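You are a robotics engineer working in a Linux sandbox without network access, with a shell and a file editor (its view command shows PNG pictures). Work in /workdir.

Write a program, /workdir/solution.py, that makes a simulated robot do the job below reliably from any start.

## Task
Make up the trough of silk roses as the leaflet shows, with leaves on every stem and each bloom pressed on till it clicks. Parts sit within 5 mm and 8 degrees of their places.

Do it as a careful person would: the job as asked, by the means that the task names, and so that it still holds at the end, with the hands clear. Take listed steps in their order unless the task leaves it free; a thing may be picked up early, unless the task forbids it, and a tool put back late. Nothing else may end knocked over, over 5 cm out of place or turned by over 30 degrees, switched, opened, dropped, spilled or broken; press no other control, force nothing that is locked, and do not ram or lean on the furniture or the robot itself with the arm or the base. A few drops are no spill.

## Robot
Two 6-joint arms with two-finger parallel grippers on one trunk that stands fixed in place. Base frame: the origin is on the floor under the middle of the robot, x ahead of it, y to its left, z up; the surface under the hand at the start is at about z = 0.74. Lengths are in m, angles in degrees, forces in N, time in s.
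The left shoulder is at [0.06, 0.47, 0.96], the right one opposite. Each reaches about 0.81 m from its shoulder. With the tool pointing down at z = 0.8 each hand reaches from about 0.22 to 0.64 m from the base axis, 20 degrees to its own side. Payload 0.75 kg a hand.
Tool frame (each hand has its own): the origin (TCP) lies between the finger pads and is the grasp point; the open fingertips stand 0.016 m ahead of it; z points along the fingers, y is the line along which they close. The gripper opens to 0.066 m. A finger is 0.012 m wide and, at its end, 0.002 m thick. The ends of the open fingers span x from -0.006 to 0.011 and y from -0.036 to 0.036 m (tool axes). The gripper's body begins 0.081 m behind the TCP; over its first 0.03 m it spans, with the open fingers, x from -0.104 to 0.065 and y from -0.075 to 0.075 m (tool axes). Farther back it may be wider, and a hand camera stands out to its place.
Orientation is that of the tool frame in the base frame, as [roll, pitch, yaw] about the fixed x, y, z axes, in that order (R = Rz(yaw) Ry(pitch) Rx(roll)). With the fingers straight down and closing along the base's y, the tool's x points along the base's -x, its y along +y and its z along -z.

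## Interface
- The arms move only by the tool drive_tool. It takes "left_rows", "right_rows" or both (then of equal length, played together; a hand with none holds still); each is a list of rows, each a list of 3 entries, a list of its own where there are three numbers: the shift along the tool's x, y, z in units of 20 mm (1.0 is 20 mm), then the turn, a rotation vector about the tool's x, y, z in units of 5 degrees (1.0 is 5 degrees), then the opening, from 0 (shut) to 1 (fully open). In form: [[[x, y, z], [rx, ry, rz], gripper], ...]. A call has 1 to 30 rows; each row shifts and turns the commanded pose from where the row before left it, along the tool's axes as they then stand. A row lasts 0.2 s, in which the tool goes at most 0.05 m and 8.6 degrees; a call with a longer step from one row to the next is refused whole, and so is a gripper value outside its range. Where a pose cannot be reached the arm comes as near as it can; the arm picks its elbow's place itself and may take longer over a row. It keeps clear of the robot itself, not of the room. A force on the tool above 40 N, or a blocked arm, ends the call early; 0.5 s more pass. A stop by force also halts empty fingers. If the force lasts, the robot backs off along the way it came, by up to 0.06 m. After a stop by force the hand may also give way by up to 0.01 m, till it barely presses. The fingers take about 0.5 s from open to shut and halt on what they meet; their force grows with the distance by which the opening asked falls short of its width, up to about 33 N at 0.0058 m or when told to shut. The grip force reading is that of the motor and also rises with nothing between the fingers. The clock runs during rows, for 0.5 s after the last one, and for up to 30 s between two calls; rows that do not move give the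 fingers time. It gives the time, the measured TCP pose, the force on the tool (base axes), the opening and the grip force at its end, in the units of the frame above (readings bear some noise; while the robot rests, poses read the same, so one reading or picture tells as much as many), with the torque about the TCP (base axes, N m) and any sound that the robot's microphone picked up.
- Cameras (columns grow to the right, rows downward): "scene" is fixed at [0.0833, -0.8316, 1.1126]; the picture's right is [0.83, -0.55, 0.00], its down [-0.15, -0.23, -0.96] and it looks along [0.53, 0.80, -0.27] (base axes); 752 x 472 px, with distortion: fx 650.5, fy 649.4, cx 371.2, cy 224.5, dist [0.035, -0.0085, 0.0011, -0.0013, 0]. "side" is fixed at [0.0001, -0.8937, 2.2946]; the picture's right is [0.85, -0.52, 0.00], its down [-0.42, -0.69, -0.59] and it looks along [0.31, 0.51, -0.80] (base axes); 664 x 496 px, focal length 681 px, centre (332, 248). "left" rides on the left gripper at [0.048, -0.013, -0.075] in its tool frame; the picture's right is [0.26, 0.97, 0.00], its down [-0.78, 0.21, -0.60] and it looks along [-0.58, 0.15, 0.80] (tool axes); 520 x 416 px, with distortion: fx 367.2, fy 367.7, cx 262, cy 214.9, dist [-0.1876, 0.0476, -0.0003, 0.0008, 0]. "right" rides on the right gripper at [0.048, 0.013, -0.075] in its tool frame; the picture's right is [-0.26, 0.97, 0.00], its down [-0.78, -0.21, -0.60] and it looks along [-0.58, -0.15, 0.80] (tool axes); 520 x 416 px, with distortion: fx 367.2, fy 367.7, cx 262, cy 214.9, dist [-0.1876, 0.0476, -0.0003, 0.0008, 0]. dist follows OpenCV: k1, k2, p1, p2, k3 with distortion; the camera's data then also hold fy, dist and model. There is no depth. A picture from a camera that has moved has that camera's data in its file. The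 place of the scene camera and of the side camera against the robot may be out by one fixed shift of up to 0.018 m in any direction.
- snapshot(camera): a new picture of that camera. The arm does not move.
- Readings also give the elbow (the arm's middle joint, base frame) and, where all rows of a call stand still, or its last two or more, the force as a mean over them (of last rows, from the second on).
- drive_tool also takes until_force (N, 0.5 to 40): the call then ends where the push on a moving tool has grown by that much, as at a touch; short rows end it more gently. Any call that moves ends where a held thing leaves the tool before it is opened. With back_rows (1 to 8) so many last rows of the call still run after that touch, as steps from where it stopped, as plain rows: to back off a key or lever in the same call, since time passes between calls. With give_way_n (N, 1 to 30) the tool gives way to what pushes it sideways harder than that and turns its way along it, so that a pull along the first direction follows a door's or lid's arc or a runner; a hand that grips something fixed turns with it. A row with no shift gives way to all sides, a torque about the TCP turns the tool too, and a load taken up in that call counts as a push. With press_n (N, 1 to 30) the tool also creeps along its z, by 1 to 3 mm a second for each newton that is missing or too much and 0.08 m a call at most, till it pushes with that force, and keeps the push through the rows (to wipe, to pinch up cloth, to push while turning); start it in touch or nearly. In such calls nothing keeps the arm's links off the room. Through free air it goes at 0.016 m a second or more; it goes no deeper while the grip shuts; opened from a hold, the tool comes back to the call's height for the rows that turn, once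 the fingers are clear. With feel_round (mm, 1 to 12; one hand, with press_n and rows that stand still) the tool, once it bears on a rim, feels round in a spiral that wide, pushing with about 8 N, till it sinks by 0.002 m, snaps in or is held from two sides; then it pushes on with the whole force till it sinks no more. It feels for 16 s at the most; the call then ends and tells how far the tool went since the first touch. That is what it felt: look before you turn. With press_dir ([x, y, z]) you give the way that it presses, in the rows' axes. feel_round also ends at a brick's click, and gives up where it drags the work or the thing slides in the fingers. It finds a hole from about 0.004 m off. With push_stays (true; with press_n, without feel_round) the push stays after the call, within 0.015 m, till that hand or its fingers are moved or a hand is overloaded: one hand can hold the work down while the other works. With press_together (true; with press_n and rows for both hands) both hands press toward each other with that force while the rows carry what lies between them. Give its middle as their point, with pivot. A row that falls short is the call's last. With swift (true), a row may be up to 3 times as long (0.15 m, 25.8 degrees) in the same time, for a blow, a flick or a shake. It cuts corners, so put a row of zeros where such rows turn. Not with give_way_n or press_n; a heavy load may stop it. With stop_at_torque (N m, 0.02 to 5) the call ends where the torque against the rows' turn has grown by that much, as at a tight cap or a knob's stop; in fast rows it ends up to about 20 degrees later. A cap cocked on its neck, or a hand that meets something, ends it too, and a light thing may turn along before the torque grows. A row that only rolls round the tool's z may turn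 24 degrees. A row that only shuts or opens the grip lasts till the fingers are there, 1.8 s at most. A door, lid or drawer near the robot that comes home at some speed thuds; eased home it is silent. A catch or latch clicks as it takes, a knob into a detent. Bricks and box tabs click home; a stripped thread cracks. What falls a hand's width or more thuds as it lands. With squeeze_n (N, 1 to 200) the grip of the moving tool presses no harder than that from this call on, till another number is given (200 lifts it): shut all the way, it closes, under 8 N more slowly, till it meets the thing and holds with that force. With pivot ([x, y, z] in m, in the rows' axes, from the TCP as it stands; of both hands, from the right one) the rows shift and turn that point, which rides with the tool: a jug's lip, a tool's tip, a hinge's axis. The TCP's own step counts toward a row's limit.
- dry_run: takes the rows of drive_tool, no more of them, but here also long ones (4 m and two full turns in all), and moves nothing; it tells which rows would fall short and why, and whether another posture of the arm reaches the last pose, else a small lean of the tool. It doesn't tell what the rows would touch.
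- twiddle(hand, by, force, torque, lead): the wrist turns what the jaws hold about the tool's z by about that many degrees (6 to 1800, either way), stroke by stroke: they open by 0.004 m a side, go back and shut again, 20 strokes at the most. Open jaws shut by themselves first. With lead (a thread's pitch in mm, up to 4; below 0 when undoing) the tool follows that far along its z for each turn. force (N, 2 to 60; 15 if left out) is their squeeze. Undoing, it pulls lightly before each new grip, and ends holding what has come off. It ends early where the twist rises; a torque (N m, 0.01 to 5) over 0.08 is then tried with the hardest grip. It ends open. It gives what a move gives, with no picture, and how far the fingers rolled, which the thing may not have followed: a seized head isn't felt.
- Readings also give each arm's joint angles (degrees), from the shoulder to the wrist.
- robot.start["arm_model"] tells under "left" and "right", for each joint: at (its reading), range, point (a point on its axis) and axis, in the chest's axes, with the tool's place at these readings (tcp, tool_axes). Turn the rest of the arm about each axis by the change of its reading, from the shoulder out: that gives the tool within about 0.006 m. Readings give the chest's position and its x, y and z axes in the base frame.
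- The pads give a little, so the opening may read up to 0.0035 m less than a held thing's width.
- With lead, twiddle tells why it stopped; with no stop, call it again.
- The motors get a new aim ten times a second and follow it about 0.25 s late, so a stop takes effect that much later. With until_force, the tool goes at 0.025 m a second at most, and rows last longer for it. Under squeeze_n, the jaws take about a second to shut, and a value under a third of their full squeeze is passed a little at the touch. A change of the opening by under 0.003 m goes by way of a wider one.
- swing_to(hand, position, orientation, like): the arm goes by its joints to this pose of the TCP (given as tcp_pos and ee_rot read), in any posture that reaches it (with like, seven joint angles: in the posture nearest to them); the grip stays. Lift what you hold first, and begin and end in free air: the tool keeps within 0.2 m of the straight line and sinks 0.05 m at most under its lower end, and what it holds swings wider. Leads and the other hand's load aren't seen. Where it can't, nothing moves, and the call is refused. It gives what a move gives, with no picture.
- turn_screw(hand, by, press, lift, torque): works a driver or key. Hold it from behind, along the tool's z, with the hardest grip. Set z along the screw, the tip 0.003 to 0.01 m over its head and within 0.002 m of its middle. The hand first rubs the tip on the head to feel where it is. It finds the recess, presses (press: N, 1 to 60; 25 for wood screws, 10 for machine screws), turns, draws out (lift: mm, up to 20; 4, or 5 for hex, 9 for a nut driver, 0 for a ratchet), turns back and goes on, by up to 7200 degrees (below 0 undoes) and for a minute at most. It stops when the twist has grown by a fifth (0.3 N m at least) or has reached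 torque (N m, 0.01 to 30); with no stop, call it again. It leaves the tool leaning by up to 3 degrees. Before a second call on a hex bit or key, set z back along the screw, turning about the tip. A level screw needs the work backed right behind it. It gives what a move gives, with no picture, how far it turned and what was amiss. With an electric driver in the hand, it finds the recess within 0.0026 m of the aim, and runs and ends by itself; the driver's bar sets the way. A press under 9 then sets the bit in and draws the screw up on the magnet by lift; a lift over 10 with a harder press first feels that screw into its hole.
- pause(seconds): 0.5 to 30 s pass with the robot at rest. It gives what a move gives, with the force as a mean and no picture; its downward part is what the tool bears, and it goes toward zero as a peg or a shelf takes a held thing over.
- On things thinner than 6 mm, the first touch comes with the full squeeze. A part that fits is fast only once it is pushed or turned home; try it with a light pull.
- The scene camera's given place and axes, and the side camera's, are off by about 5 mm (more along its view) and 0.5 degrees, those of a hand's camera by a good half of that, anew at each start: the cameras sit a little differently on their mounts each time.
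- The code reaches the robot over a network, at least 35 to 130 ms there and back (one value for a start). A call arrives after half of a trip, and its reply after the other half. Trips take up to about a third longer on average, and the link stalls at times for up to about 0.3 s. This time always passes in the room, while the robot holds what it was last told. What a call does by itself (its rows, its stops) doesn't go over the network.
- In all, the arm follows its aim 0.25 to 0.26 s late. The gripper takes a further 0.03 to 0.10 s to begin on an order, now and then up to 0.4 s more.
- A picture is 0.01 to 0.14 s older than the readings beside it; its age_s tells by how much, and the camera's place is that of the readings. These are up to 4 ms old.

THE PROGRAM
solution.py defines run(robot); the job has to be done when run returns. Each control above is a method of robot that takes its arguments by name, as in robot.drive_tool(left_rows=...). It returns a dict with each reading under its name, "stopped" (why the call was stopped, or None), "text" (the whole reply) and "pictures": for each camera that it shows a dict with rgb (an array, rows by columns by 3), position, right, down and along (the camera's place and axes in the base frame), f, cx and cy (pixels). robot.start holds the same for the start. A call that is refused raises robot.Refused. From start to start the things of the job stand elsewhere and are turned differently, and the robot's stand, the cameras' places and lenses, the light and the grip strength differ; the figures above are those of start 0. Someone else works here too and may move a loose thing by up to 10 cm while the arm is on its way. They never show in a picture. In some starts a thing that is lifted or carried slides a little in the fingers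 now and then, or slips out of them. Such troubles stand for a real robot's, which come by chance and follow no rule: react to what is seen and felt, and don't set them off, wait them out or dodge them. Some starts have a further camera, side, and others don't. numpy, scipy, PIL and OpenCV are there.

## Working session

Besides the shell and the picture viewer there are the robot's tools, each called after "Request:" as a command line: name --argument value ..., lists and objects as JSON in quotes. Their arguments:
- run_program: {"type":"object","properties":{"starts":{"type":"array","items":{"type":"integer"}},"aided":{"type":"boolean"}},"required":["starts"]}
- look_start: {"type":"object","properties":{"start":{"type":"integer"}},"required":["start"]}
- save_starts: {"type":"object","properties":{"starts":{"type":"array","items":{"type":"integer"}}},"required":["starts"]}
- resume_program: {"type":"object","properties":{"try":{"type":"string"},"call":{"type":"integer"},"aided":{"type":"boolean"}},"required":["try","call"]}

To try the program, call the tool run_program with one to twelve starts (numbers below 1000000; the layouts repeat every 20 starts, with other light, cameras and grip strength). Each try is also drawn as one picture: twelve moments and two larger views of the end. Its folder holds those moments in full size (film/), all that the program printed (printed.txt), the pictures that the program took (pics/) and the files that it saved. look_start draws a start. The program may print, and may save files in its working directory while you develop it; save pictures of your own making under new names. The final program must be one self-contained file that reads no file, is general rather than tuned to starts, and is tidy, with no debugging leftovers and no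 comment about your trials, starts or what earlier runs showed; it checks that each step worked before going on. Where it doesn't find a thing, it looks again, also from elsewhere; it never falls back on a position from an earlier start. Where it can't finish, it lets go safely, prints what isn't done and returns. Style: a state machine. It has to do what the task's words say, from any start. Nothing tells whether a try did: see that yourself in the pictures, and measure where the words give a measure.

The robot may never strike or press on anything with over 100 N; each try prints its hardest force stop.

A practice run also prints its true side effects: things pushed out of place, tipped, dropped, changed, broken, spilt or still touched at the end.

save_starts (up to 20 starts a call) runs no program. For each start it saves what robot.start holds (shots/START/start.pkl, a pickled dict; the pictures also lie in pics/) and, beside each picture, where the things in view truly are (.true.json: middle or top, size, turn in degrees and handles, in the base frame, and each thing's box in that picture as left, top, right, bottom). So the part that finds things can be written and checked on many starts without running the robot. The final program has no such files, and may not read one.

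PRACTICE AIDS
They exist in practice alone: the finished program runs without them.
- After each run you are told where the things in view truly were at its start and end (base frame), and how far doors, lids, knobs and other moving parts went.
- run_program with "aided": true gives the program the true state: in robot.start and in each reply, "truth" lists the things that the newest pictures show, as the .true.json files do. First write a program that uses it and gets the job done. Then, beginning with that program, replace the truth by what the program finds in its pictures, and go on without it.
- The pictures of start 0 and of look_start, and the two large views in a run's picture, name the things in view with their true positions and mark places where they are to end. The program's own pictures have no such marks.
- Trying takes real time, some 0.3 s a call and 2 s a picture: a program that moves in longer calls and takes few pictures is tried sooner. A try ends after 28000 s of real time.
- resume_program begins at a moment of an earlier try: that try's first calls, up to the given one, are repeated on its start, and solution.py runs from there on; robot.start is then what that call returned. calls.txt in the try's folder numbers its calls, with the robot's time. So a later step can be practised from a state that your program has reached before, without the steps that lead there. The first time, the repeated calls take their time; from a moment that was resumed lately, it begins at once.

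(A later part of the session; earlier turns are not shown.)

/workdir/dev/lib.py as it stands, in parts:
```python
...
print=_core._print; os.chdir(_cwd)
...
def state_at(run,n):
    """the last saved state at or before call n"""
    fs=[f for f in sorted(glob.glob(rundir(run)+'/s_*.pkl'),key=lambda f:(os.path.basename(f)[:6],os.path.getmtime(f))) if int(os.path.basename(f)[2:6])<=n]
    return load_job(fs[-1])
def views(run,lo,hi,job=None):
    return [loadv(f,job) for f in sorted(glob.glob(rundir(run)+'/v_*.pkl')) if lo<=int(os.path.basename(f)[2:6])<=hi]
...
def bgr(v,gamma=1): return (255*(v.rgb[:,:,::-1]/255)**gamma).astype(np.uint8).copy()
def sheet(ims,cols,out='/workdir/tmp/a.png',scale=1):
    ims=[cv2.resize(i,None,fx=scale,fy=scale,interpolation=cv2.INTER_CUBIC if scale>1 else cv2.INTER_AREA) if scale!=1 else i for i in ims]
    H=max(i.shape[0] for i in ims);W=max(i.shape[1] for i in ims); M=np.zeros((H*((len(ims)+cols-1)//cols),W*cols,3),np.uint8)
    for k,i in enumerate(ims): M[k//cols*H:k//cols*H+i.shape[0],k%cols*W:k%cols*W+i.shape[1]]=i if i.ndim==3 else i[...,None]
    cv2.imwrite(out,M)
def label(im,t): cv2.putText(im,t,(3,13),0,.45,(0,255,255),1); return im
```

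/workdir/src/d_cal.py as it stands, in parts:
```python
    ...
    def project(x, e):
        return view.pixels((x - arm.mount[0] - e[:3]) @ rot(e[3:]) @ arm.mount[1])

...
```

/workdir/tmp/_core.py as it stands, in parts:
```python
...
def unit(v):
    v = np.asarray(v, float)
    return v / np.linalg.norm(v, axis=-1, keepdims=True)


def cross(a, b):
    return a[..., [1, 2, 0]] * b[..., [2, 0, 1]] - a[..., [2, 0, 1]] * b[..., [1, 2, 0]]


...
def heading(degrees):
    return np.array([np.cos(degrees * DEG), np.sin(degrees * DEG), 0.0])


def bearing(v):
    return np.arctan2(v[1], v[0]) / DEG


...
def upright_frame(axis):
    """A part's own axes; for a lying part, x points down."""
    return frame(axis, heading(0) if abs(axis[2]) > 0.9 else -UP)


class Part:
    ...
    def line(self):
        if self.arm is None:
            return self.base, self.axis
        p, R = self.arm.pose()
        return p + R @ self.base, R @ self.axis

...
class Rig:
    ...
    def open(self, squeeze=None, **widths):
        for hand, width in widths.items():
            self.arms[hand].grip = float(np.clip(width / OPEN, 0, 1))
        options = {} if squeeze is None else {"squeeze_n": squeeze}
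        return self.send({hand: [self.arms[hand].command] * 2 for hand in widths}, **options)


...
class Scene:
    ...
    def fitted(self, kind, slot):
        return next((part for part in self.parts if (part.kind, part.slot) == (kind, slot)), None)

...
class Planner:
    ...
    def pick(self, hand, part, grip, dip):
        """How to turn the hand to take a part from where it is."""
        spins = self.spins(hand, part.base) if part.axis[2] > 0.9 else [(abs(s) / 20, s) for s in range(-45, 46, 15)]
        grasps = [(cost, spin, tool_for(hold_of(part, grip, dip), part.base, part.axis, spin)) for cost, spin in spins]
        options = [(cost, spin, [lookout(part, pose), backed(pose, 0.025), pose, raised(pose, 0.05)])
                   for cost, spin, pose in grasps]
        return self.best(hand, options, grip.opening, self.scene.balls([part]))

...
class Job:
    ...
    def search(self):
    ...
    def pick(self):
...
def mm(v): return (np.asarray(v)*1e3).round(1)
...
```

```bash
cd /workdir; cat src/e_find.py
```

```text
# ---------------------------------------------------------------- parts

def ring_of_balls(radius, z, size):
    return np.array([[*(radius * heading(a) + z * UP), size] for a in range(0, 360, 40)])


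def upright_frame(axis):
    """A part's own axes; for a lying part, x points down."""
    return frame(axis, heading(0) if abs(axis[2]) > 0.9 else -UP)


class Part:
    """A stem, whorl or bloom, by the middle of its lower end and its axis; in the tool's frame while held."""

    def __init__(self, kind, sort, base, axis=UP):
        self.kind, self.sort, self.base, self.axis = kind, sort, base, axis
        self.arm = self.grip = self.slot = None
        if kind == "stem":
            self.length = STEM_LENGTH[sort]
            self.shape = chain_of_balls(0.003 * UP, (self.length - 0.003) * UP, 0.004, 0.006)
            self.rod = (STEM_RADIUS, 0.004, self.length - PIN_LENGTH)
        elif kind == "whorl":
            self.length = WHORL_HEIGHT
            self.shape = np.vstack([ring_of_balls(0.02, 0.003, 0.006), [0, 0, 0.01, 0.008]])
            self.rod = (HUB_RADIUS, 0.009, 0.0175)
        else:
            self.length = BLOOM_HEIGHT
            self.shape = np.vstack([ring_of_balls(0.016, 0.029, 0.01), [0, 0, 0.029, 0.012], [0, 0, 0.008, 0.008]])
            self.rod = (CALYX_RADIUS, 0.001, 0.011)

    def __str__(self):
        return f"{self.sort} {self.kind}"

    def line(self):
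        if self.arm is None:
            return self.base, self.axis
        p, R = self.arm.pose()
        return p + R @ self.base, R @ self.axis

    def put(self, base, axis):
        p, R = (np.zeros(3), np.eye(3)) if self.arm is None else self.arm.pose()
        self.base, self.axis = R.T @ (base - p), R.T @ unit(axis)

    def change_hands(self, arm, grip=None):
        line = self.line()
        self.arm, self.grip = arm, grip
        self.put(*line)

    def balls(self):
        return placed(self.shape, self.base, upright_frame(self.axis))


# ---------------------------------------------------------------- measuring a part that is about where expected

STEP = 0.0004    # m a cell, across a rod


def rod_evidence(patch, radius):
    """How much each cell looks like the middle of a green rod: an edge on both sides, green between."""
    patch = cv2.GaussianBlur(patch, (0, 0), 0.8)
    edge = np.abs(np.gradient(np.sqrt(patch + 4), axis=1)).max(-1)
    edge = edge / (edge + 0.25)
    cells, rows = np.arange(patch.shape[1], dtype=np.float32), np.arange(len(patch), dtype=np.float32)
    left, right = (cv2.remap(edge, *np.meshgrid(cells + np.float32(s * radius / STEP), rows), cv2.INTER_LINEAR)
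                   for s in (-1, 1))
    return np.sqrt(left * right) * cv2.blur(greenness(patch), (int(1.4 * radius / STEP) | 1, 1))


def find_rod(view, low, high, radius, reach, lean):
    """The line of a rod near a guess as a view sees it: its ends, the way across, the score, and the stretch in sight."""
    length = np.linalg.norm(high - low)
    slants = int(lean * length / 2 / STEP) + 1
    margin = int(radius / STEP) + slants + 3
    side, n = unit(cross(high - low, view.p - low)), int(reach / STEP) + margin
    line = np.linspace(low, high, int(length / 0.001) + 2)
    evidence = rod_evidence(view.sample(line[:, None] + np.outer(np.arange(-n, n + 1) * STEP, side)), radius)
    rows, cells = evidence.shape
    score = np.array([cv2.warpAffine(evidence, np.float32([[1, 2 * k / (rows - 1), -k], [0, 1, 0]]), (cells, rows),
                                     flags=cv2.INTER_LINEAR | cv2.WARP_INVERSE_MAP).mean(0)
                      for k in range(-slants, slants + 1)])[:, margin:-margin]
    best = peak(np.pad(score, ((1, 1), (0, 0)), constant_values=0))
    if best is None:
        return low, high, side, 0.0, None
    slant, offset = best - [slants + 1, n - margin]
    shares = np.linspace(0, 1, rows)
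    weight = at_pixels(evidence, np.c_[n + offset + slant * (2 * shares - 1), np.arange(rows)]) ** 2 + 1e-6
    middle = np.average(shares, weights=weight)
    half = np.sqrt(3 * np.average((shares - middle) ** 2, weights=weight))
    return (low + (offset - slant) * STEP * side, high + (offset + slant) * STEP * side, side, score.max(),
            np.clip([middle - half, middle + half], 0, 1))


def find_end(view, end, outward, radius, reach):
    """Where a green rod ends, near a guess on its line; None where that can't be seen."""
    sight = unit(end - view.p)
    side = unit(cross(outward, sight))
    along = np.arange(-reach - 0.004, reach + 0.004, STEP)
    flanks = np.array([-1, 1]) * max(radius - 0.0017, 0.0003)
    points = end + along[:, None, None] * outward + np.outer(flanks, side)
    green, clear = view.sample(points, view.green).min(1), view.sample(points, view.clear).mean(1)
    step = np.convolve(green, np.repeat([-0.1, 0.1], 10), "valid")
    k = step.argmax() + 10
    if step.max() < 0.6 or clear[k + 6:k + 12].sum() < 3:
        return None
    face = np.sqrt(radius ** 2 - flanks[0] ** 2) / np.tan(np.arccos(abs(sight @ outward)))
    return end + (along[k] - STEP / 2 - face) * outward


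def sight_part(view, part, rod, reach, lean, end=None):
    """What a view of one rod of a part tells of its line: (height on it, point seen, direction measured, its error)."""
    base, axis = part.line()
    radius, first, last = rod
    low, high, side, score, stretch = find_rod(view, base + first * axis, base + last * axis, radius, reach, lean)
    if score < (0.2 if last - first > 0.03 else 0.3):
        return []
    error = 0.0002 + 0.001 * np.linalg.norm(view.p - base) * (1 if radius <= STEM_RADIUS else 2)
    found = [(first + share * (last - first), low + share * (high - low), side, error) for share in stretch]
    if end is not None:
        height, outward = (part.length, axis) if end == "top" else (0, -axis)
        guess = base + height * axis
        guess = guess + side * ((low + (high - low) * np.clip((height - first) / (last - first), *stretch) - guess) @ side)
        point = find_end(view, guess, outward, 0.0016 if part.kind == "stem" else radius, 0.008)
        if point is not None:
            point += outward * (0.0015 if (part.kind, end) == ("stem", "base") else 0)    # the foot's point is too thin to show
            found.append((height, point, unit(cross(side, point - view.p)), 2 * error))
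    return found


def adjust_part(part, sightings, pivot, shift, tilt):
    """Move a part's line to agree with sightings; it may shift (at a height) and tilt by about the given amounts."""
    base, axis = part.line()
    R = np.eye(3) if part.arm is None else part.arm.pose()[1]
    A = np.array([np.r_[way @ R, (height - pivot) * way @ R] / error for height, _, way, error in sightings])
    b = np.array([(point - base - height * axis) @ way / error for height, point, way, error in sightings])
    prior = np.diag(np.r_[shift, tilt] ** -2.0)
    prior[3:, 3:] += 1e8 * np.outer(axis @ R, axis @ R)
    change = np.zeros(6)
    for scale in (100, 6, 3, 3):
        trust = 1 / (1 + ((b - A @ change) / scale) ** 2)
        change = np.linalg.solve((A.T * trust) @ A + prior, (A.T * trust) @ b)
    turned = unit(axis + R @ change[3:])
    part.put(base + R @ change[:3] + pivot * (axis - turned), turned)


def locate_calyx(bloom, views):
    """Shift a held bloom to where the views show a green calyx of its width, free below and with petals above."""
    base, axis = bloom.line()
    steps = np.arange(-10, 11) * 0.0015
    shifts = np.stack(np.meshgrid(steps, steps, steps), -1).reshape(-1, 1, 3)
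    inside = [(s, h) for s in (-4, 0, 4) for h in (2, 5, 8)]
    outside = [(s, h) for s in (-8, 8) for h in (1, 4, 7)] + [(s, h) for s in (-3, 3) for h in (-4, 26)]
    score = -np.linalg.norm(shifts[:, 0], axis=1) / 0.06
    for view in views:
        cell = 0.001 * np.array([unit(cross(axis, view.p - base)), axis])
        score += (view.sample(base + shifts + inside @ cell, view.green).mean(1)
                  - view.sample(base + shifts + outside @ cell, view.green).mean(1))
    bloom.put(base + shifts[score.argmax(), 0], axis)
    return np.linalg.norm(shifts[score.argmax()])


def adjust_row(views, holes, spread):
    """The holder's six holes, from the eyelets seen near a guess that is good to about `spread`."""
    A, b = [], []
    for view in views:
        for ring in find_rings(view, "eyelet", holes[:, 2].mean(), holes.mean(0), 0.175):
            k = np.linalg.norm(holes - ring, axis=1).argmin()
            if np.linalg.norm(holes[k] - ring) < 0.022:
                error = 0.0002 + 0.0015 * np.linalg.norm(ring - view.p)
                for way in frame(unit(ring - view.p), UP).T[:2]:
                    A.append(np.r_[(1 - k / 5) * way, k / 5 * way] / error)
                    b.append((ring - holes[k]) @ way / error)
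    if not A:
        return holes, 0
    A, b, along = np.array(A), np.array(b), unit(holes[5] - holes[0])
    prior = np.diag(np.tile(spread, 2) ** -2.0) + 1e8 * np.outer(np.r_[along, -along], np.r_[along, -along])
    change = np.zeros(6)
    for scale in (100, 5, 2, 2):
        trust = 1 / (1 + ((b - A @ change) / scale) ** 2)
        change = np.linalg.solve((A.T * trust) @ A + prior, (A.T * trust) @ b)
    holes = holes + np.linspace(change[:3], change[3:], 6)
    return row_of_holes(holes.mean(0), holes[0] - holes[5]), len(b) // 2


def sight_rose(stem, hole, views, crowned):
    """Measure how a stem stands near a hole; gives how many views showed its upper end, or the bloom's calyx there."""
    top = stem.length
    head = (CALYX_RADIUS, top - PIN_LENGTH, top) if crowned else (PIN_RADIUS, top - 0.009, top - 0.002)
    rods = [(STEM_RADIUS, HOLE_DEPTH + 0.003, top - 0.05), (STEM_RADIUS, top - 0.024, top - 0.011), head]
    stem.put(hole - HOLE_DEPTH * UP, UP)
    for reach, lean in ((0.011, 0.045), (0.0025, 0.015)):
        seen = [[sight_part(view, stem, rod, reach, lean, "top" if rod is head and not crowned else None) for rod in rods]
                for view in views]
        stem.put(hole - HOLE_DEPTH * UP, UP)
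        if not any(map(any, seen)):
            return 0
        adjust_part(stem, [sight for some in seen for rod in some for sight in rod], HOLE_DEPTH / 2, [0.0015, 0.0015, 0.001], [0.025] * 3)
    return sum(bool(neck or head) for _, neck, head in seen)


def row_of_holes(middle, along):
    """Six holes, the leftmost first."""
    return middle + np.outer(np.arange(2.5, -3, -1) * HOLE_PITCH, unit(along) * np.sign(along[1]))


# ---------------------------------------------------------------- finding things anywhere on the table

def blend(views, points, image="rgb", elevations=(-90, 90)):
    """The mean of what the views show at some points, and how many of them see each point."""
    total, count = 0, 0
    low, high = np.sin(np.array(elevations) * DEG)
    for view in views:
        distance = np.linalg.norm(points - view.p, axis=-1)
        steep = (view.p[2] - points[..., 2]) / distance
        u = view.project(points).astype(np.float32)
        shown, clear = (cv2.remap(getattr(view, name), u[..., 0], u[..., 1], cv2.INTER_LINEAR)
                        for name in (image, "clear"))
        seen = np.float32((clear > 0.99) & (steep >= low) & (steep <= high) & (distance < 0.6))
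        total, count = total + (shown.T * seen.T).T, count + seen
    return (total.T / np.maximum(count, 1).T).T, count


def summits(score, floor, apart):
    cells = np.argwhere((score > floor) & (score == maximum_filter(score, apart)))
    found = []
    for cell in sorted(cells, key=lambda c: -score[tuple(c)]):
        if all(np.abs(cell - other).max() > apart / 2 for other in found):
            found.append(cell)
    return [tuple(cell) for cell in found]


def table_grid(z, step):
    return grid(np.arange(0.28, 0.8, step), np.arange(-0.6, 0.6, step), z)


def clusters(points, radius):
    groups = []
    for point in points:
        near = [g for g in groups if np.linalg.norm(np.mean(g, 0) - point) < radius]
        near[0].append(point) if near else groups.append([point])
    return [(np.median(g, 0), len(g)) for g in sorted(groups, key=len, reverse=True)]


def find_trough(views, board):
    """The holes as they will lie once the holder is in the trough: a light rim around a dark hollow."""
    def template(angle, step, size):
        cells = grid(*(np.arange(-n, n + 1) * step for n in size), 0) @ rot(UP * angle * DEG)
        beyond = np.abs(cells[..., :2]) - np.array(TROUGH_MOUTH) / 2
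        weight = np.where(beyond.argmax(-1) == 0, 4, 1)
        rim, hollow = (weight * np.clip((0.004 - np.abs(beyond.max(-1) - at)) / step + 0.5, 0, 1) for at in (0.004, -0.004))
        return np.float32(rim / rim.sum() - hollow / hollow.sum())

    def brightness(points):
        image, count = blend(views, points, elevations=(33, 90))
        return np.float32(np.log(np.where(count > 1, image[..., 0], 130) + 20)), greenness(image)

    points = table_grid(board + TROUGH_HEIGHT, 0.003)
    grey, green = brightness(points)
    plain = 1 - cv2.dilate(np.float32(cv2.blur(green, (7, 7)) > 0.8), np.ones((5, 5)))
    scores = {a: cv2.filter2D(grey, -1, template(a, 0.003, (63, 63))) * plain for a in np.arange(0, 180, 1.5)}
    angle = max(scores, key=lambda a: scores[a].max())
    middle = points[np.unravel_index(scores[angle].argmax(), grey.shape)]
    for _ in range(2):
        R = rot(UP * angle * DEG)
        grey = brightness(middle + grid(np.arange(-200, 201) * 0.001, np.arange(-40, 41) * 0.001, 0) @ R.T)[0]
        turns = np.arange(-1.5, 1.6, 0.25)
        score = np.array([cv2.matchTemplate(grey, template(a, 0.001, (192, 34)), cv2.TM_CCORR) for a in turns])
        k, i, _ = np.unravel_index(score.argmax(), score.shape)
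        shift, turn = peak(score[k]), peak(score[:, i])
        if shift is None or turn is None or score.max() < 0.15:
            return None
        middle = middle + R @ np.r_[(shift - [8, 6]) * 0.001, 0]
        angle += turns[0] + 0.25 * turn[0]
    return row_of_holes(middle + (TROUGH_FLOOR + HOLDER_HEIGHT - TROUGH_HEIGHT) * UP, heading(angle))


def find_holder(views, z):
    """The holder's holes, taken to lie at height z."""
    rings = [c for c, _ in clusters([c for view in views for c in find_rings(view, "eyelet", z)], 0.008)]
    rows = [row_of_holes((a + b) / 2, a - b) for a in rings for b in rings
            if abs(np.linalg.norm(a - b) - 5 * HOLE_PITCH) < 0.01]
    rows = [row for row in rows if (cdist(row, rings).min(1) < 0.006).sum() >= 4]
    return adjust_row(views, rows[0], [0.005, 0.005, 0.001])[0] if rows else None


def find_whorls(views, board):
    """Whorls that lie right side up."""
    hubs = clusters([c for view in views for c in find_rings(view, "hub", board + WHORL_HEIGHT)], 0.008)
    return [Part("whorl", "leaf", hub - WHORL_HEIGHT * UP) for hub, count in hubs if count > 1]


def stand_up(part, views):
    """Refine where a stem stands in its rack or a bloom on its peg; gives how many views saw it."""
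    rod = (STEM_RADIUS, 0.05, part.rod[2]) if part.kind == "stem" else (CALYX_RADIUS, 0.001, 0.005)
    seen = [sight_part(view, part, rod, 0.005, 0.03) for view in views if np.linalg.norm(view.p - part.base) < 0.45]
    if any(seen):
        adjust_part(part, sum(seen, []), part.rod[2], [0.004, 0.004, 1e-5], [1e-4] * 3)
    return sum(map(bool, seen))


def find_stems(views, board):
    """Stems that stand in their racks: columns that are green from every side."""
    points = table_grid(board + RACK_FLOOR, 0.002)
    layers = [blend(views, points + height * UP, "green") for height in (0.085, 0.105, 0.125)]
    found = []
    for cell in summits(cv2.blur(np.mean([green * (count > 2) for green, count in layers], 0), (2, 2)), 0.45, 9):
        stem = Part("stem", "short", points[cell])
        if stand_up(stem, views) > 1:
            heights = np.arange(0.05, 0.23, 0.001)
            green, count = blend(views, stem.base + heights[None, :, None] * UP, "green")
            length = heights[np.cumsum((green[0] - 0.6) * count[0]).argmax()]
            found += [Part("stem", sort, stem.base) for sort, full in STEM_LENGTH.items()
                      if abs(full - 0.003 - length) < 0.013 and green[0, heights < length].mean() > 0.8]
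    return found


def petal_colour(rgb):
    ratio = (rgb[1] + 5) / (rgb[0] + 5)
    return "red" if ratio < 0.33 else "pink" if ratio < 0.74 else "cream"


def find_blooms(views, board):
    """Blooms that stand on their pegs: a small green calyx, and over it a disc of a hue of its own."""
    points = table_grid(board + PEG_HEIGHT + 0.005, 0.002)
    green, count = blend(views, points, "green", (8, 42))
    green *= count > 2
    around = np.array([heading(a) for a in range(0, 360, 15)]) * np.array([0.006, 0.012, 0.019, 0.03])[:, None, None]
    found = []
    for cell in summits(cv2.blur(green, (3, 3)) - 2 * cv2.blur(green, (21, 21)), 0.33, 15):
        bloom = Part("bloom", None, points[cell] - 0.005 * UP)
        rgb = blend(views, bloom.base + 0.029 * UP + around, elevations=(15, 90))[0]
        hue = np.diff(np.log(rgb + 10))
        contrast = np.linalg.norm(hue[:3].mean(0) - hue[3], axis=-1)
        if np.percentile(contrast, 25) > 0.037 and greenness(rgb[:3]).mean() < 0.15:
            stand_up(bloom, views)
            bloom.sort = petal_colour(rgb[:2].mean((0, 1)))
            found.append(bloom)
    return found


def find_parts(views, board):
    """Stems, whorls and blooms; where two finds share a place, the plainer kind counts."""
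    found = []
    for find in (find_stems, find_whorls, find_blooms):
        found += [part for part in find(views, board)
                  if part.kind != "bloom" or all(np.linalg.norm(part.base - other.base) > 0.045 for other in found)]
    return found
```

```bash
cd /workdir; ls runs | tail -15; cat dev/rep.sh; cat dev/lib.py; cat dev/sv.py; cat dev/p1.py; cat dev/x3.py
```

```text
019_start105
020_start100
021_start100
022_start106
022_start107
022_start108
022_start109
022_start110
022_start111
022_start112
022_start113
022_start114
022_start115
022_start116
022_start117
#!/bin/bash
# rep.sh RUN : troubles of every start of a run
for d in $(ls -d /workdir/runs/$1_start* | sort -t t -k3 -n); do echo "== ${d##*/} $(tail -1 $d/log.txt | cut -c1-80)"; grep "PRINT\|   call \|press->align\|Error" $d/log.txt | grep -v "heard: snap'\]" | cut -c1-${2:-160} | head -${3:-12}; done
import glob,pickle,time,sys,os
os.makedirs('/workdir/tmp/off',exist_ok=True); _cwd=os.getcwd(); os.chdir('/workdir/tmp/off')
_src=''.join(open(f).read() for f in sorted(glob.glob('/workdir/src/[a-y]_*.py')))+open('/workdir/dev/devbase.py').read()
open('/workdir/tmp/_core.py','w').write(_src); sys.path.insert(0,'/workdir/tmp')
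import _core
from _core import *
print=_core._print; os.chdir(_cwd)
np.set_printoptions(precision=4,suppress=True,linewidth=200)
def start(st): return pickle.load(open(f'/workdir/shots/{st}/start.pkl','rb'))
def loadv(f,job=None):
    d=pickle.load(open(f,'rb')); v=View.__new__(View)
    v.rgb=(d['rgb'] if d.get('rgb') is not None else cv2.imdecode(d['png'],1)[:,:,::-1]).astype(np.float32); v.K,v.dist,v.q,v.p,v.R,v.width=d['K'],d['dist'],d['q'],d['p'],d['R'],d['width']; v.d=d; v.hand=d['hand']; v.name=os.path.basename(f)[2:-4]
    if job: v.arm=job.rig.arms[v.hand]; v.place()
    return v
def rundir(r): return r if r[0]=='/' else '/workdir/runs/'+r.replace('.','_start')
def state_at(run,n):
    """the last saved state at or before call n"""
    fs=[f for f in sorted(glob.glob(rundir(run)+'/s_*.pkl'),key=lambda f:(os.path.basename(f)[:6],os.path.getmtime(f))) if int(os.path.basename(f)[2:6])<=n]
    return load_job(fs[-1])
def views(run,lo,hi,job=None):
    return [loadv(f,job) for f in sorted(glob.glob(rundir(run)+'/v_*.pkl')) if lo<=int(os.path.basename(f)[2:6])<=hi]
def loadrun(run,mark='cal'):
    S=pickle.load(open(f'{run}/state_{mark}.pkl','rb')); arms={h:Arm(S['start'],h) for h in HANDS}
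    for h in HANDS: arms[h].error=S['arms'][h]['error']
    V={}
    for f in sorted(glob.glob(f'{run}/v_*.pkl')):
        v=loadv(f); v.arm=arms[v.hand]; v.place(); V[os.path.basename(f)[2:-4]]=v
    return arms,V
def bgr(v,gamma=1): return (255*(v.rgb[:,:,::-1]/255)**gamma).astype(np.uint8).copy()
def sheet(ims,cols,out='/workdir/tmp/a.png',scale=1):
    ims=[cv2.resize(i,None,fx=scale,fy=scale,interpolation=cv2.INTER_CUBIC if scale>1 else cv2.INTER_AREA) if scale!=1 else i for i in ims]
    H=max(i.shape[0] for i in ims);W=max(i.shape[1] for i in ims); M=np.zeros((H*((len(ims)+cols-1)//cols),W*cols,3),np.uint8)
    for k,i in enumerate(ims): M[k//cols*H:k//cols*H+i.shape[0],k%cols*W:k%cols*W+i.shape[1]]=i if i.ndim==3 else i[...,None]
    cv2.imwrite(out,M)
def label(im,t): cv2.putText(im,t,(3,13),0,.45,(0,255,255),1); return im
"""sheet of views: sv.py run lo hi [cols] [scale]"""
from lib import *
V=views(sys.argv[1],int(sys.argv[2]),int(sys.argv[3])); sheet([label(bgr(v),v.name) for v in V],int(sys.argv[4]) if len(sys.argv)>4 else 2,scale=float(sys.argv[5]) if len(sys.argv)>5 else 1); print(len(V))
from lib import *
run=sys.argv[1]
for f in sorted(glob.glob(rundir(run)+'/s_*.pkl')):
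    n=int(os.path.basename(f)[2:6])
    if int(sys.argv[2])<=n<=int(sys.argv[3]):
        job=load_job(f); out=os.path.basename(f)[2:-4]
        for h,a in job.rig.arms.items():
            if len(sys.argv)>4 and h!=sys.argv[4]: continue
            out+=f' {h[0]} q{(a.q/DEG).round(1)} cmd-q{((a.command-a.q)/DEG).round(1)} lead{(a.lead(a.q,np.zeros(6))/DEG).round(1)} F{a.force}'
        A=list(job.rig.arms.values()); print(out,'gap %.3f'%gap(A[0].balls(A[0].q,A[0].width),A[1].balls(A[1].q,A[1].width)))
print((a.limits.T/DEG).round())
RESUME='/workdir/runs/019_start100/s_0605_choose.pkl'
def all_truth(job):
    out={}
    for t in things(job):
        c=np.array(t['centre']); k=t['name'].split()[-1]
        if k=='whorl': s=int(round((.16-c[1])/.06)); out[s]=f"{(c[0]-.58)*1e3:.0f},{(c[1]-.16+.06*s)*1e3:.0f}"
        if k=='holder': out[9]=f"H{(c[0]-.58)*1e3:.0f},{(c[1]-.01)*1e3:.0f}"
    return ' '.join(f'{s}:{v}' for s,v in sorted(out.items()))
def experiment(job):
    rig,scene,pl=job.rig,job.scene,job.planner; rng=np.random.default_rng(0)
    for slot,variants in PLAN:
        job.steps=[INSPECTION[slot]]; job.views=[]; job.measure_rose()
        bloom,stem=scene.fitted('bloom',slot),scene.fitted('stem',slot); dip=-12
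        ch={h:pl.pick(h,bloom,CALYX,dip) for h in HANDS}; hand=min(HANDS,key=lambda h:ch[h].cost); arm=rig.arms[hand]; spin=ch[hand].what
        arm.grip=CALYX.opening/OPEN; pl.travel(hand,ch[hand].posture)
        job.part,job.spin=bloom,spin; bloom.change_hands(arm,CALYX); keep=bloom.base,bloom.axis; bloom.base,bloom.axis=hold_of(bloom,CALYX,dip)
        job.watch([spin]); bloom.base,bloom.axis=keep; bloom.change_hands(None); job.part=None
        def measure(tag):
            job.views=job.both_views(); ok=job.rose_seen(); top=stem.base+stem.length*stem.axis
            say(f'{tag} ok {ok} top-hole {mm(top-scene.holes[slot])[:2]} foot-hole {mm(stem.base-scene.holes[slot])[:2]} tilt {angle_between(stem.axis,UP):.2f} | {all_truth(job)}')
        def peek():
            V=job.both_views(); s2=Part('stem',stem.sort,stem.base); sight_rose(s2,scene.holes[slot],V,True); return f'{mm(s2.base+s2.length*s2.axis-scene.holes[slot])[:2]}'
        def handle(sq,off,mode):
            job.grasp(bloom,hand,CALYX._replace(squeeze=sq),dip,spin); w=arm.width
            pose=tool_for((bloom.base,bloom.axis),np.r_[stem.base[:2]+off,bloom.line()[0][2]],UP,spin)
            rig.settle(0.0004,**{hand:pose}); out=[f'sq {sq} off {mm(off)} {mode} held',peek()]
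            if mode=='slow':
                for wd in np.arange(.009,.0165,.001): arm.grip=wd/OPEN; rows=arm.rows([arm.command]) if wd==.009 else rows+arm.rows([arm.command])
                rig.take(rig.robot.drive_tool(**{hand+'_rows':rows})); out+=[f'w{arm.width}',peek()]
            rig.open(**{hand:CALYX.opening}); bloom.change_hands(None); job.part=None; out+=['open',peek()]
            rig.robot.pause(seconds=4); out+=['4s',peek()]
            rig.move(0.012,False,**{hand:[backed(arm.pose())]}); out+=['back',peek()]; job.views=job.both_views(); job.rose_seen()
            say(' '.join(out),all_truth(job))
        say('slot',slot,hand,'spin',spin); measure('start')
        for sq,off,mode in variants: handle(sq,np.array(off)*.001,mode)
        job.clear_hands()
V=[(2,(0,0),''),(25,(0,0),''),(2,(1,0),''),(2,(0,1),''),(2,(-1,0),''),(2,(0,-1),''),(25,(0,0),'slow'),(2,(2,2),''),(2,(0,0),'slow')]
PLAN=[(3,V),(1,V)]
Job.work=lambda job,state: experiment(job)
```

```bash
cd /workdir; awk '$1>=560' runs/022_start111/log.txt | cut -c1-210 | grep -v "^PRINT" | head -70; grep PRINT runs/022_start111/log.txt
```

```text
frame 0.25 [-1.6 -0.9 -1.6]
   call 494 drive_tool t 911.1 | None | ['heard: snap']
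   call 520 drive_tool t 960.7 | None | ['heard: snap']
560 align->press t=1041 cpu 0.2 w 0.0104 hold [-0.5  0.2 -0.3] dip -13.1  views 2
   call 567 drive_tool t 1045.5 | None | ['heard: snap']
565 press->release t=1046 cpu 0.0 w 0.0104 hold [-0.5  0.2 -0.3] dip -13.1  depth [1.  0.9 8.5]
567 release->verify t=1055 cpu 0.1 
575 verify->choose t=1055 cpu 0.0 bloom 1 views 2 top off [-3.6 -3.3 -0.1] foot [-1.  -0.3] bias [0. 0.]  | 
575 choose->pick t=1055 cpu 0.5 ('bloom', 'red', 4) cost 1.2 from [ 0.62  -0.312] right dip 50 spin 66 pass False q [  1.  40.  82.  48.  50. -96.]
575 pick->approach t=1072 cpu 0.3 w 0.0504 hold [-0.6  0.   0.2] dip 49.9 
583 approach->align t=1086 cpu 0.4 spin 57 [ 62.  40.  60. -48.  52.  70.] [ 33.  37.  50.  17.  57. -30.]
587 align->press t=1094 cpu 0.2 w 0.0504 hold [-0.7  0.   0.1] dip 49.9  views 2
593 press->align t=1104 cpu 0.1 w 0.0504 hold [-0.7  0.   0.1] dip 49.9  depth [-3.4 -2.5 10. ]
598 align->press t=1113 cpu 0.2 w 0.0504 hold [-0.7  0.3 -1.1] dip 48.9  views 2
605 press->align t=1124 cpu 0.1 w 0.0504 hold [-0.7  0.3 -1.1] dip 48.9  depth [-2.1 -1.8  9.9]
610 align->press t=1136 cpu 0.4 w 0.0504 hold [-1.   1.2 -1.4] dip 48.4  views 3
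   call 621 drive_tool t 1140.5 | None | ['heard: snap']
619 press->release t=1140 cpu 0.0 w 0.0504 hold [-1.   1.2 -1.4] dip 48.4  depth [-1.7 -1.9  8.2]
621 release->verify t=1150 cpu 0.1 
629 verify->choose t=1150 cpu 0.0 bloom 4 views 2 top off [-3.3  2.8 -0.1] foot [-0.   0.7] bias [0. 0.]  | 
629 choose->pick t=1150 cpu 0.5 ('bloom', 'pink', 2) cost 12.3 from [ 0.62  -0.389] right dip 50 spin 38 pass True q [ -2.  30. 100.  57.  30. -89.]
629 pick->hand_over t=1166 cpu 0.2 w 0.0512 hold [-1.3  0.   0.1] dip 49.9 
636 hand_over->approach t=1202 cpu 2.4 w 0.0104 hold [-0.6  0.  -0.3] dip -12.1 
650 approach->align t=1210 cpu 0.4 spin 1 [ 53.  50.  65.  62. -63. -54.] [ 28.  21.  85.  49.  42. -71.]
652 align->press t=1215 cpu 0.2 w 0.0104 hold [-0.4  0.  -0.4] dip -12.1  views 2
657 press->align t=1218 cpu 0.0 w 0.0104 hold [-0.4  0.  -0.4] dip -12.1  depth [ 0.4 -0.3  0. ]
658 align->press t=1225 cpu 0.2 w 0.0104 hold [-0.1  0.2 -0.9] dip -12.8  views 2
664 press->align t=1227 cpu 0.0 w 0.0104 hold [-0.1  0.2 -0.9] dip -12.8  depth [ 0.1 -0.5  0.1]
665 align->press t=1233 cpu 0.2 w 0.0104 hold [ 0.5  0.4 -1.4] dip -12.8  views 2
670 press->align t=1235 cpu 0.0 w 0.0104 hold [ 0.5  0.4 -1.4] dip -12.8  depth [-2.3  0.3 -0.1]
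671 align->press t=1243 cpu 0.2 w 0.0104 hold [-0.6  0.1 -0.6] dip -13.1  views 2
678 press->recover t=1246 cpu 0.0 w 0.0104 hold [-0.6  0.1 -0.6] dip -13.1  depth [ 1.7 -0.2 -0.2]
679 recover->approach t=1255 cpu 0.2 w 0.0104 hold [-0.6  0.1 -0.6] dip -13.1 
684 approach->recover t=1255 cpu 0.0 w 0.0104 hold [-0.6  0.1 -0.6] dip -13.1 
684 recover->approach t=1259 cpu 0.1 w 0.0104 hold [-0.6  0.1 -0.6] dip -13.1 
688 approach->recover t=1259 cpu 0.1 w 0.0104 hold [-0.6  0.1 -0.6] dip -13.1 
688 recover->approach t=1263 cpu 0.0 w 0.0104 hold [-0.6  0.1 -0.6] dip -13.1 
692 approach->recover t=1263 cpu 0.1 w 0.0104 hold [-0.6  0.1 -0.6] dip -13.1 
692 recover->approach t=1267 cpu 0.0 w 0.0104 hold [-0.6  0.1 -0.6] dip -13.1 
696 approach->recover t=1267 cpu 0.0 w 0.0104 hold [-0.6  0.1 -0.6] dip -13.1 
696 recover->approach t=1271 cpu 0.1 w 0.0104 hold [-0.6  0.1 -0.6] dip -13.1 
700 approach->recover t=1271 cpu 0.1 w 0.0104 hold [-0.6  0.1 -0.6] dip -13.1 
700 recover->approach t=1276 cpu 0.1 w 0.0104 hold [-0.6  0.1 -0.6] dip -13.1 
704 approach->recover t=1276 cpu 0.1 w 0.0104 hold [-0.6  0.1 -0.6] dip -13.1 
704 recover->put_down t=1280 cpu 0.1 w 0.0104 hold [-0.6  0.1 -0.6] dip -13.1 
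708 put_down->search t=1304 cpu 1.1 
717 finish->report t=1308 cpu 0.1 
720 report->None t=1308 cpu 0.0 
LEAN
END left 2 t 1308.4 wall 1921
PRINT press: the pink bloom won't go home
PRINT approach: no posture of the left arm fits
PRINT approach: no posture of the left arm fits
PRINT approach: no posture of the left arm fits
PRINT approach: no posture of the left arm fits
PRINT approach: no posture of the left arm fits
PRINT approach: no posture of the left arm fits
PRINT Not done: pink bloom in place 3, pink bloom in place 4
```

```bash
cd /workdir/dev; python sv.py 022.111 652 678 4 0.75; cat d9.py; cat d5.py
```

```text
8
"""held part's model drawn into views: d9.py run n n n"""
from lib import *
def draw(v,job,im,col=(255,255,0)):
    p=job.part; arm=p.arm; q=arm.q; arm.q=v.d['qs'][arm.hand]; b,a=p.line(); arm.q=q; F=upright_frame(a)
    rings={'bloom':[(0,.0056),(.011,.0056),(.029,.026)],'whorl':[(.009,.006),(.018,.006),(.003,.026)],'stem':[(0,.003),(p.length-.01,.003)]}[p.kind]
    for z,r in rings:
        for t in range(0,360,15):
            u=v.project(b+z*a+r*F@heading(t)); cv2.circle(im,tuple(int(round(x)) for x in u),1,col,-1)
if __name__=='__main__':
  ims=[]; run=sys.argv[1]
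  for n in map(int,sys.argv[2:]):
    job=state_at(run,n-1); v=views(run,n,n,job)[0]; im=bgr(v,.8)
    if job.part is not None and job.part.arm is not None: draw(v,job,im)
    ims.append(label(im,v.name))
  sheet(ims,2)
from lib import *
import _core as C
def tru(d):
    T=d['truth']; return T.get('things',[]) if isinstance(T,dict) else T
rows=[]
for run in sys.argv[1:]:
  fs=sorted(glob.glob(rundir(run)+'/s_*align.pkl')+glob.glob(rundir(run)+'/s_*verify.pkl'))
  for f in fs:
    n=int(os.path.basename(f)[2:6]); st=os.path.basename(f)[7:-4]; job=load_job(f); kind,_,slot=job.steps[0]
    if st=='align' and kind=='stem': continue
    V=[v for v in views(run,n+1,n+6,job) if st in v.name][:2]
    stem=job.scene.fitted('stem',slot); old=stem.base+stem.axis*(stem.length-.034); crowned=(st=='verify' and kind=='bloom')
    k=sight_rose(stem,job.scene.trough[slot],V,crowned)
    on='whorl' if (kind=='bloom' or (kind=='whorl' and st=='verify')) else 'stem'
    c=stem.base+stem.axis*(stem.length-.034 if on=='whorl' else stem.length/2)
    L=[np.array(t['centre'])-c for v in V for t in tru(v.d) if t['name'].endswith(on)]; L=[d for d in L if np.linalg.norm(d)<.012]
    e=L[-1] if L else np.full(3,np.nan)
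    rows.append((st+kind,k,*e))
    if k<1 or np.hypot(*e[:2])>.0018: print(run,n,st,kind,slot,'views',k,'err',mm(e),'lean',round(angle_between(stem.axis,UP),1))
for key in sorted({r[0] for r in rows}):
    A=np.array([r[1:] for r in rows if r[0]==key]); print(key,len(A),'views',np.bincount(A[:,0].astype(int),minlength=3),'mean',mm(np.nanmean(A[:,1:],0)),'sd',mm(np.nanstd(A[:,1:],0)))
```

View /workdir/tmp/a.png

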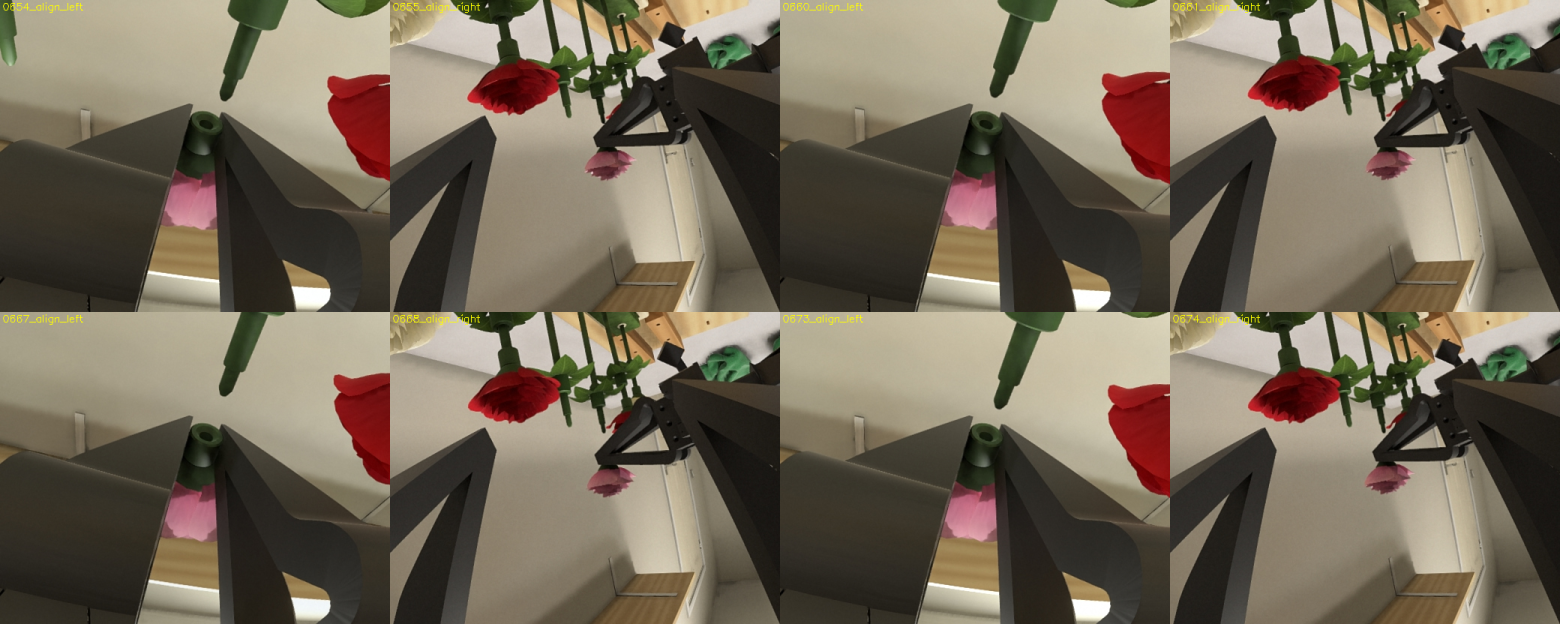

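```bash
cd /workdir/dev; cat > d10.py <<'EOF'
"""held part and stem at work drawn into align views, by the state after align: d10.py run n_press [zoom]"""
from lib import *
from d9 import draw
run=sys.argv[1]; ims=[]
for n in map(int,sys.argv[2:]):
    job=state_at(run,n); kind,_,slot=job.steps[0]; stem=job.scene.fitted('stem',slot)
    for v in [v for v in views(run,n-9,n,job) if 'align' in v.name][-2:]:
        Z=3; im=cv2.resize(bgr(v,.7),None,fx=Z,fy=Z,interpolation=cv2.INTER_CUBIC)
        P=lambda x: tuple(int(round(c)) for c in (v.project(x)+.5)*Z-.5)
        p=job.part; arm=p.arm; q=arm.q; arm.q=v.d['qs'][arm.hand]; b,a=p.line(); arm.q=q; F=upright_frame(a)
        for z,r in {'bloom':[(0,.0056),(.011,.0056)],'whorl':[(0,.006),(.009,.006),(.018,.006)],'stem':[(0,.003),(.03,.003)]}[p.kind]:
            for t in range(0,360,20): cv2.circle(im,P(b+z*a+r*F@heading(t)),1,(255,255,0),-1)
        if stem:
            side=unit(cross(stem.axis,v.p-stem.base))
            for z in np.arange(.04,stem.length+.0001,.002):
                r=.003 if z<stem.length-.01 else .0018
                for s in(-1,1): cv2.circle(im,P(stem.base+z*stem.axis+s*r*side),1,(0,255,255),-1)
            print(n,v.name,'top-trough',mm(stem.base+stem.length*stem.axis-job.scene.trough[slot]),'dist',np.linalg.norm(v.p-b).round(3),'bearing',round(bearing(b-v.p)))
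        c=np.clip(np.array(P(b)),[250,250],np.array(im.shape[1::-1])-250); ims.append(label(im[c[1]-250:c[1]+250,c[0]-200:c[0]+200].copy(),v.name))
sheet(ims,4)
EOF
python d10.py 022.111 657 664 670 678
```

```text
657 0654_align_left top-trough [  6.7   3.4 159.8] dist 0.091 bearing 11
657 0655_align_right top-trough [  6.7   3.4 159.8] dist 0.251 bearing 65
664 0660_align_left top-trough [  6.5   3.5 159.7] dist 0.091 bearing 12
664 0661_align_right top-trough [  6.5   3.5 159.7] dist 0.255 bearing 65
670 0667_align_left top-trough [  6.6   4.  158.9] dist 0.09 bearing 13
670 0668_align_right top-trough [  6.6   4.  158.9] dist 0.255 bearing 65
678 0673_align_left top-trough [  6.7   4.1 159.8] dist 0.091 bearing 13
678 0674_align_right top-trough [  6.7   4.1 159.8] dist 0.256 bearing 65
```

View /workdir/tmp/a.png

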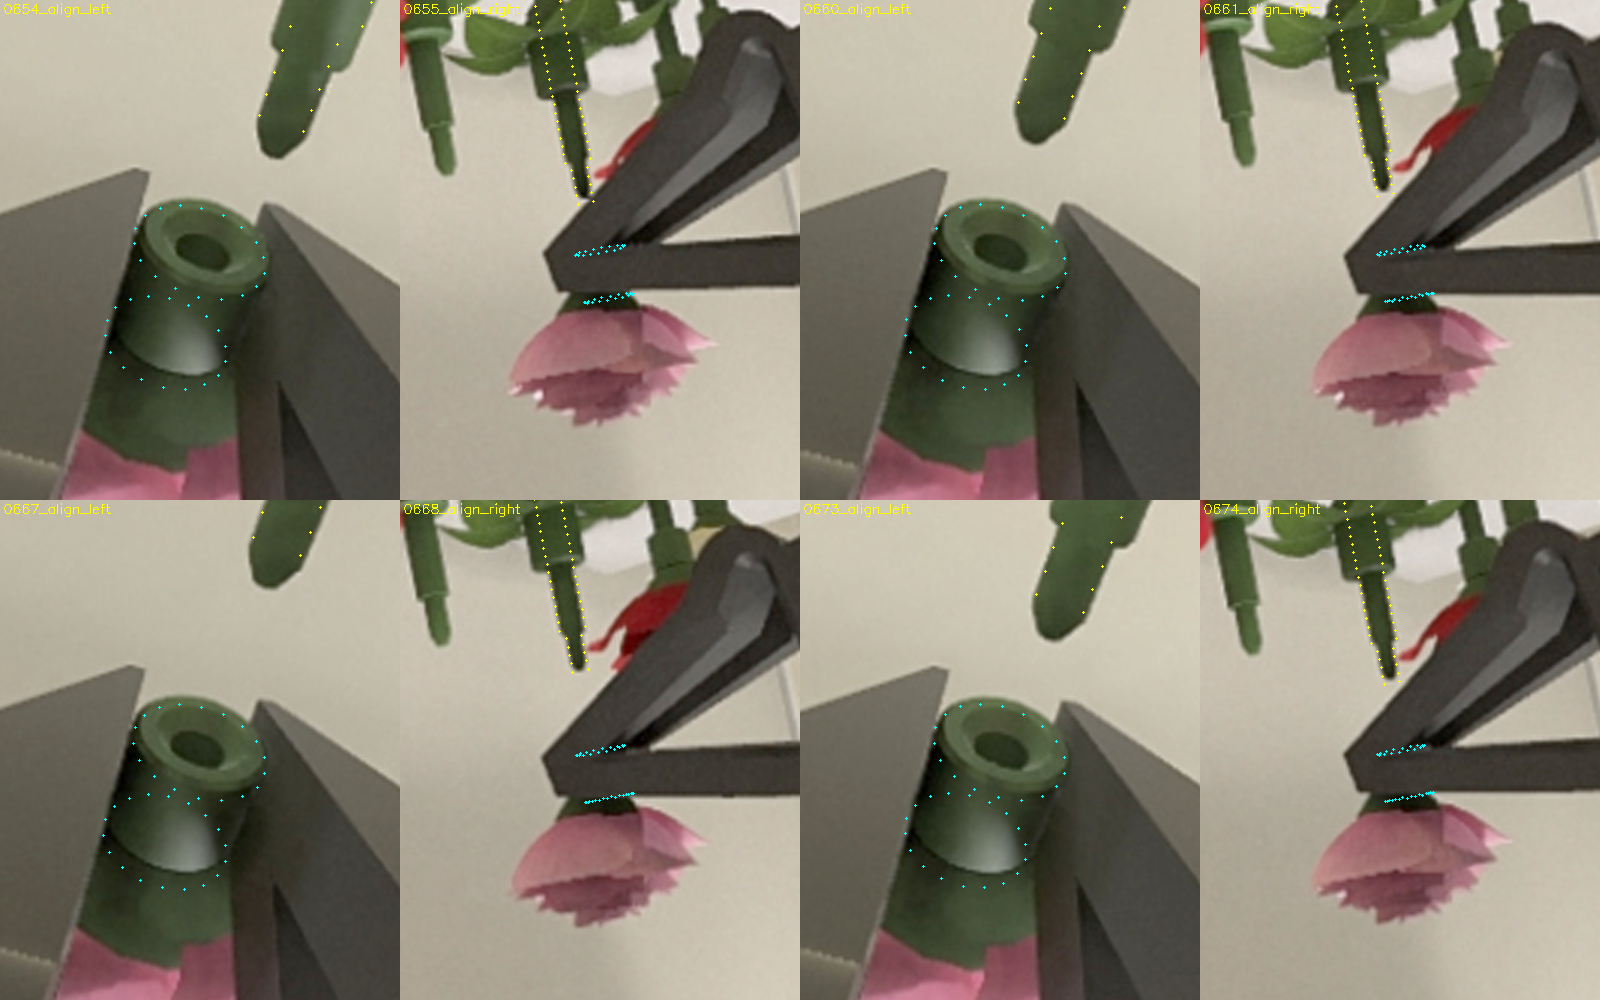

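```bash
cd /workdir/dev; cat > st.py <<'EOF'
"""press statistics from logs: st.py 022 023 ..."""
import sys,glob,re,collections
S=collections.defaultdict(list)
for r in sys.argv[1:]:
  for d in sorted(glob.glob(f'/workdir/runs/{r}_start*')):
    cur=None
    for l in open(d+'/log.txt'):
        m=re.search(r"choose->pick.*\('(\w+)', '(\w+)', (\d)\).* pass (\w+)",l)
        if m: cur=(m[1],m[4]=='True'); slot=m[3]; fails=[]
        m=re.search(r'^(\d+) press->(\w+) .*depth \[(.*)\]',l)
        if m and cur:
            if m[2]=='release': S[cur].append((d[-3:],slot,fails)); fails=[]
            else: fails.append(m[1]+':'+','.join(m[3].split()))
for k,v in S.items():
    print(k,len(v),collections.Counter(len(f) for _,_,f in v))
    for s,slot,f in v:
        if f: print('   ',s,slot,*f)
EOF
python st.py 019 022
```

```text
('stem', False) 68 Counter({0: 59, 1: 5, 3: 4})
    101 0 95:-2.8,0.9,0.3
    102 0 99:-3.2,-0.5,0.3
    104 3 257:-1.7,0.3,34.7
    107 2 242:-2.4,2.6,-1.1
    112 0 94:-2.,2.,1.3
    112 1 170:-2.,2.9,0.7 176:-1.4,1.6,1.2 184:-2.9,2.7,1.5
    117 0 94:-2.3,1.6,1.1 102:-1.5,1.3,1.6 107:-3.9,1.3,1.5
    117 1 178:-2.,1.9,1. 184:-1.2,1.6,1.5 189:-3.9,1.7,1.6
    117 3 298:-2.,1.8,1.3 303:-1.1,1.7,2.2 311:-3.5,1.9,1.4
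('stem', True) 34 Counter({0: 31, 1: 3})
    107 4 204:0.3,-0.9,1.5
    111 5 135:-2.5,-0.5,1.6
    112 4 241:-1.5,-1.3,1.4
('whorl', False) 102 Counter({0: 98, 1: 3, 4: 1})
    101 1 341:-1.9,-0.5,1.6
    102 3 458:-2.3,-1.3,1.8
    111 2 418:-0.8,-0.5,-0.7
    114 4 378:0.,-3.3,35.9 388:-0.2,-1.6,35.9 395:-1.4,-2.6,35.9 405:0.9,-1.7,35.8
('bloom', True) 49 Counter({0: 48, 1: 1})
    111 1 559:0.9,1.9,-0.3
('bloom', False) 47 Counter({0: 42, 1: 3, 2: 2})
    101 3 630:-1.9,-0.1,1.9
    107 4 578:-3.1,-3.1,9.8
    111 4 593:-3.4,-2.5,10. 605:-2.1,-1.8,9.9
    116 4 561:-3.,-3.1,9.3
    117 5 555:-3.6,-1.8,-1. 562:-3.2,-1.4,-0.9
```

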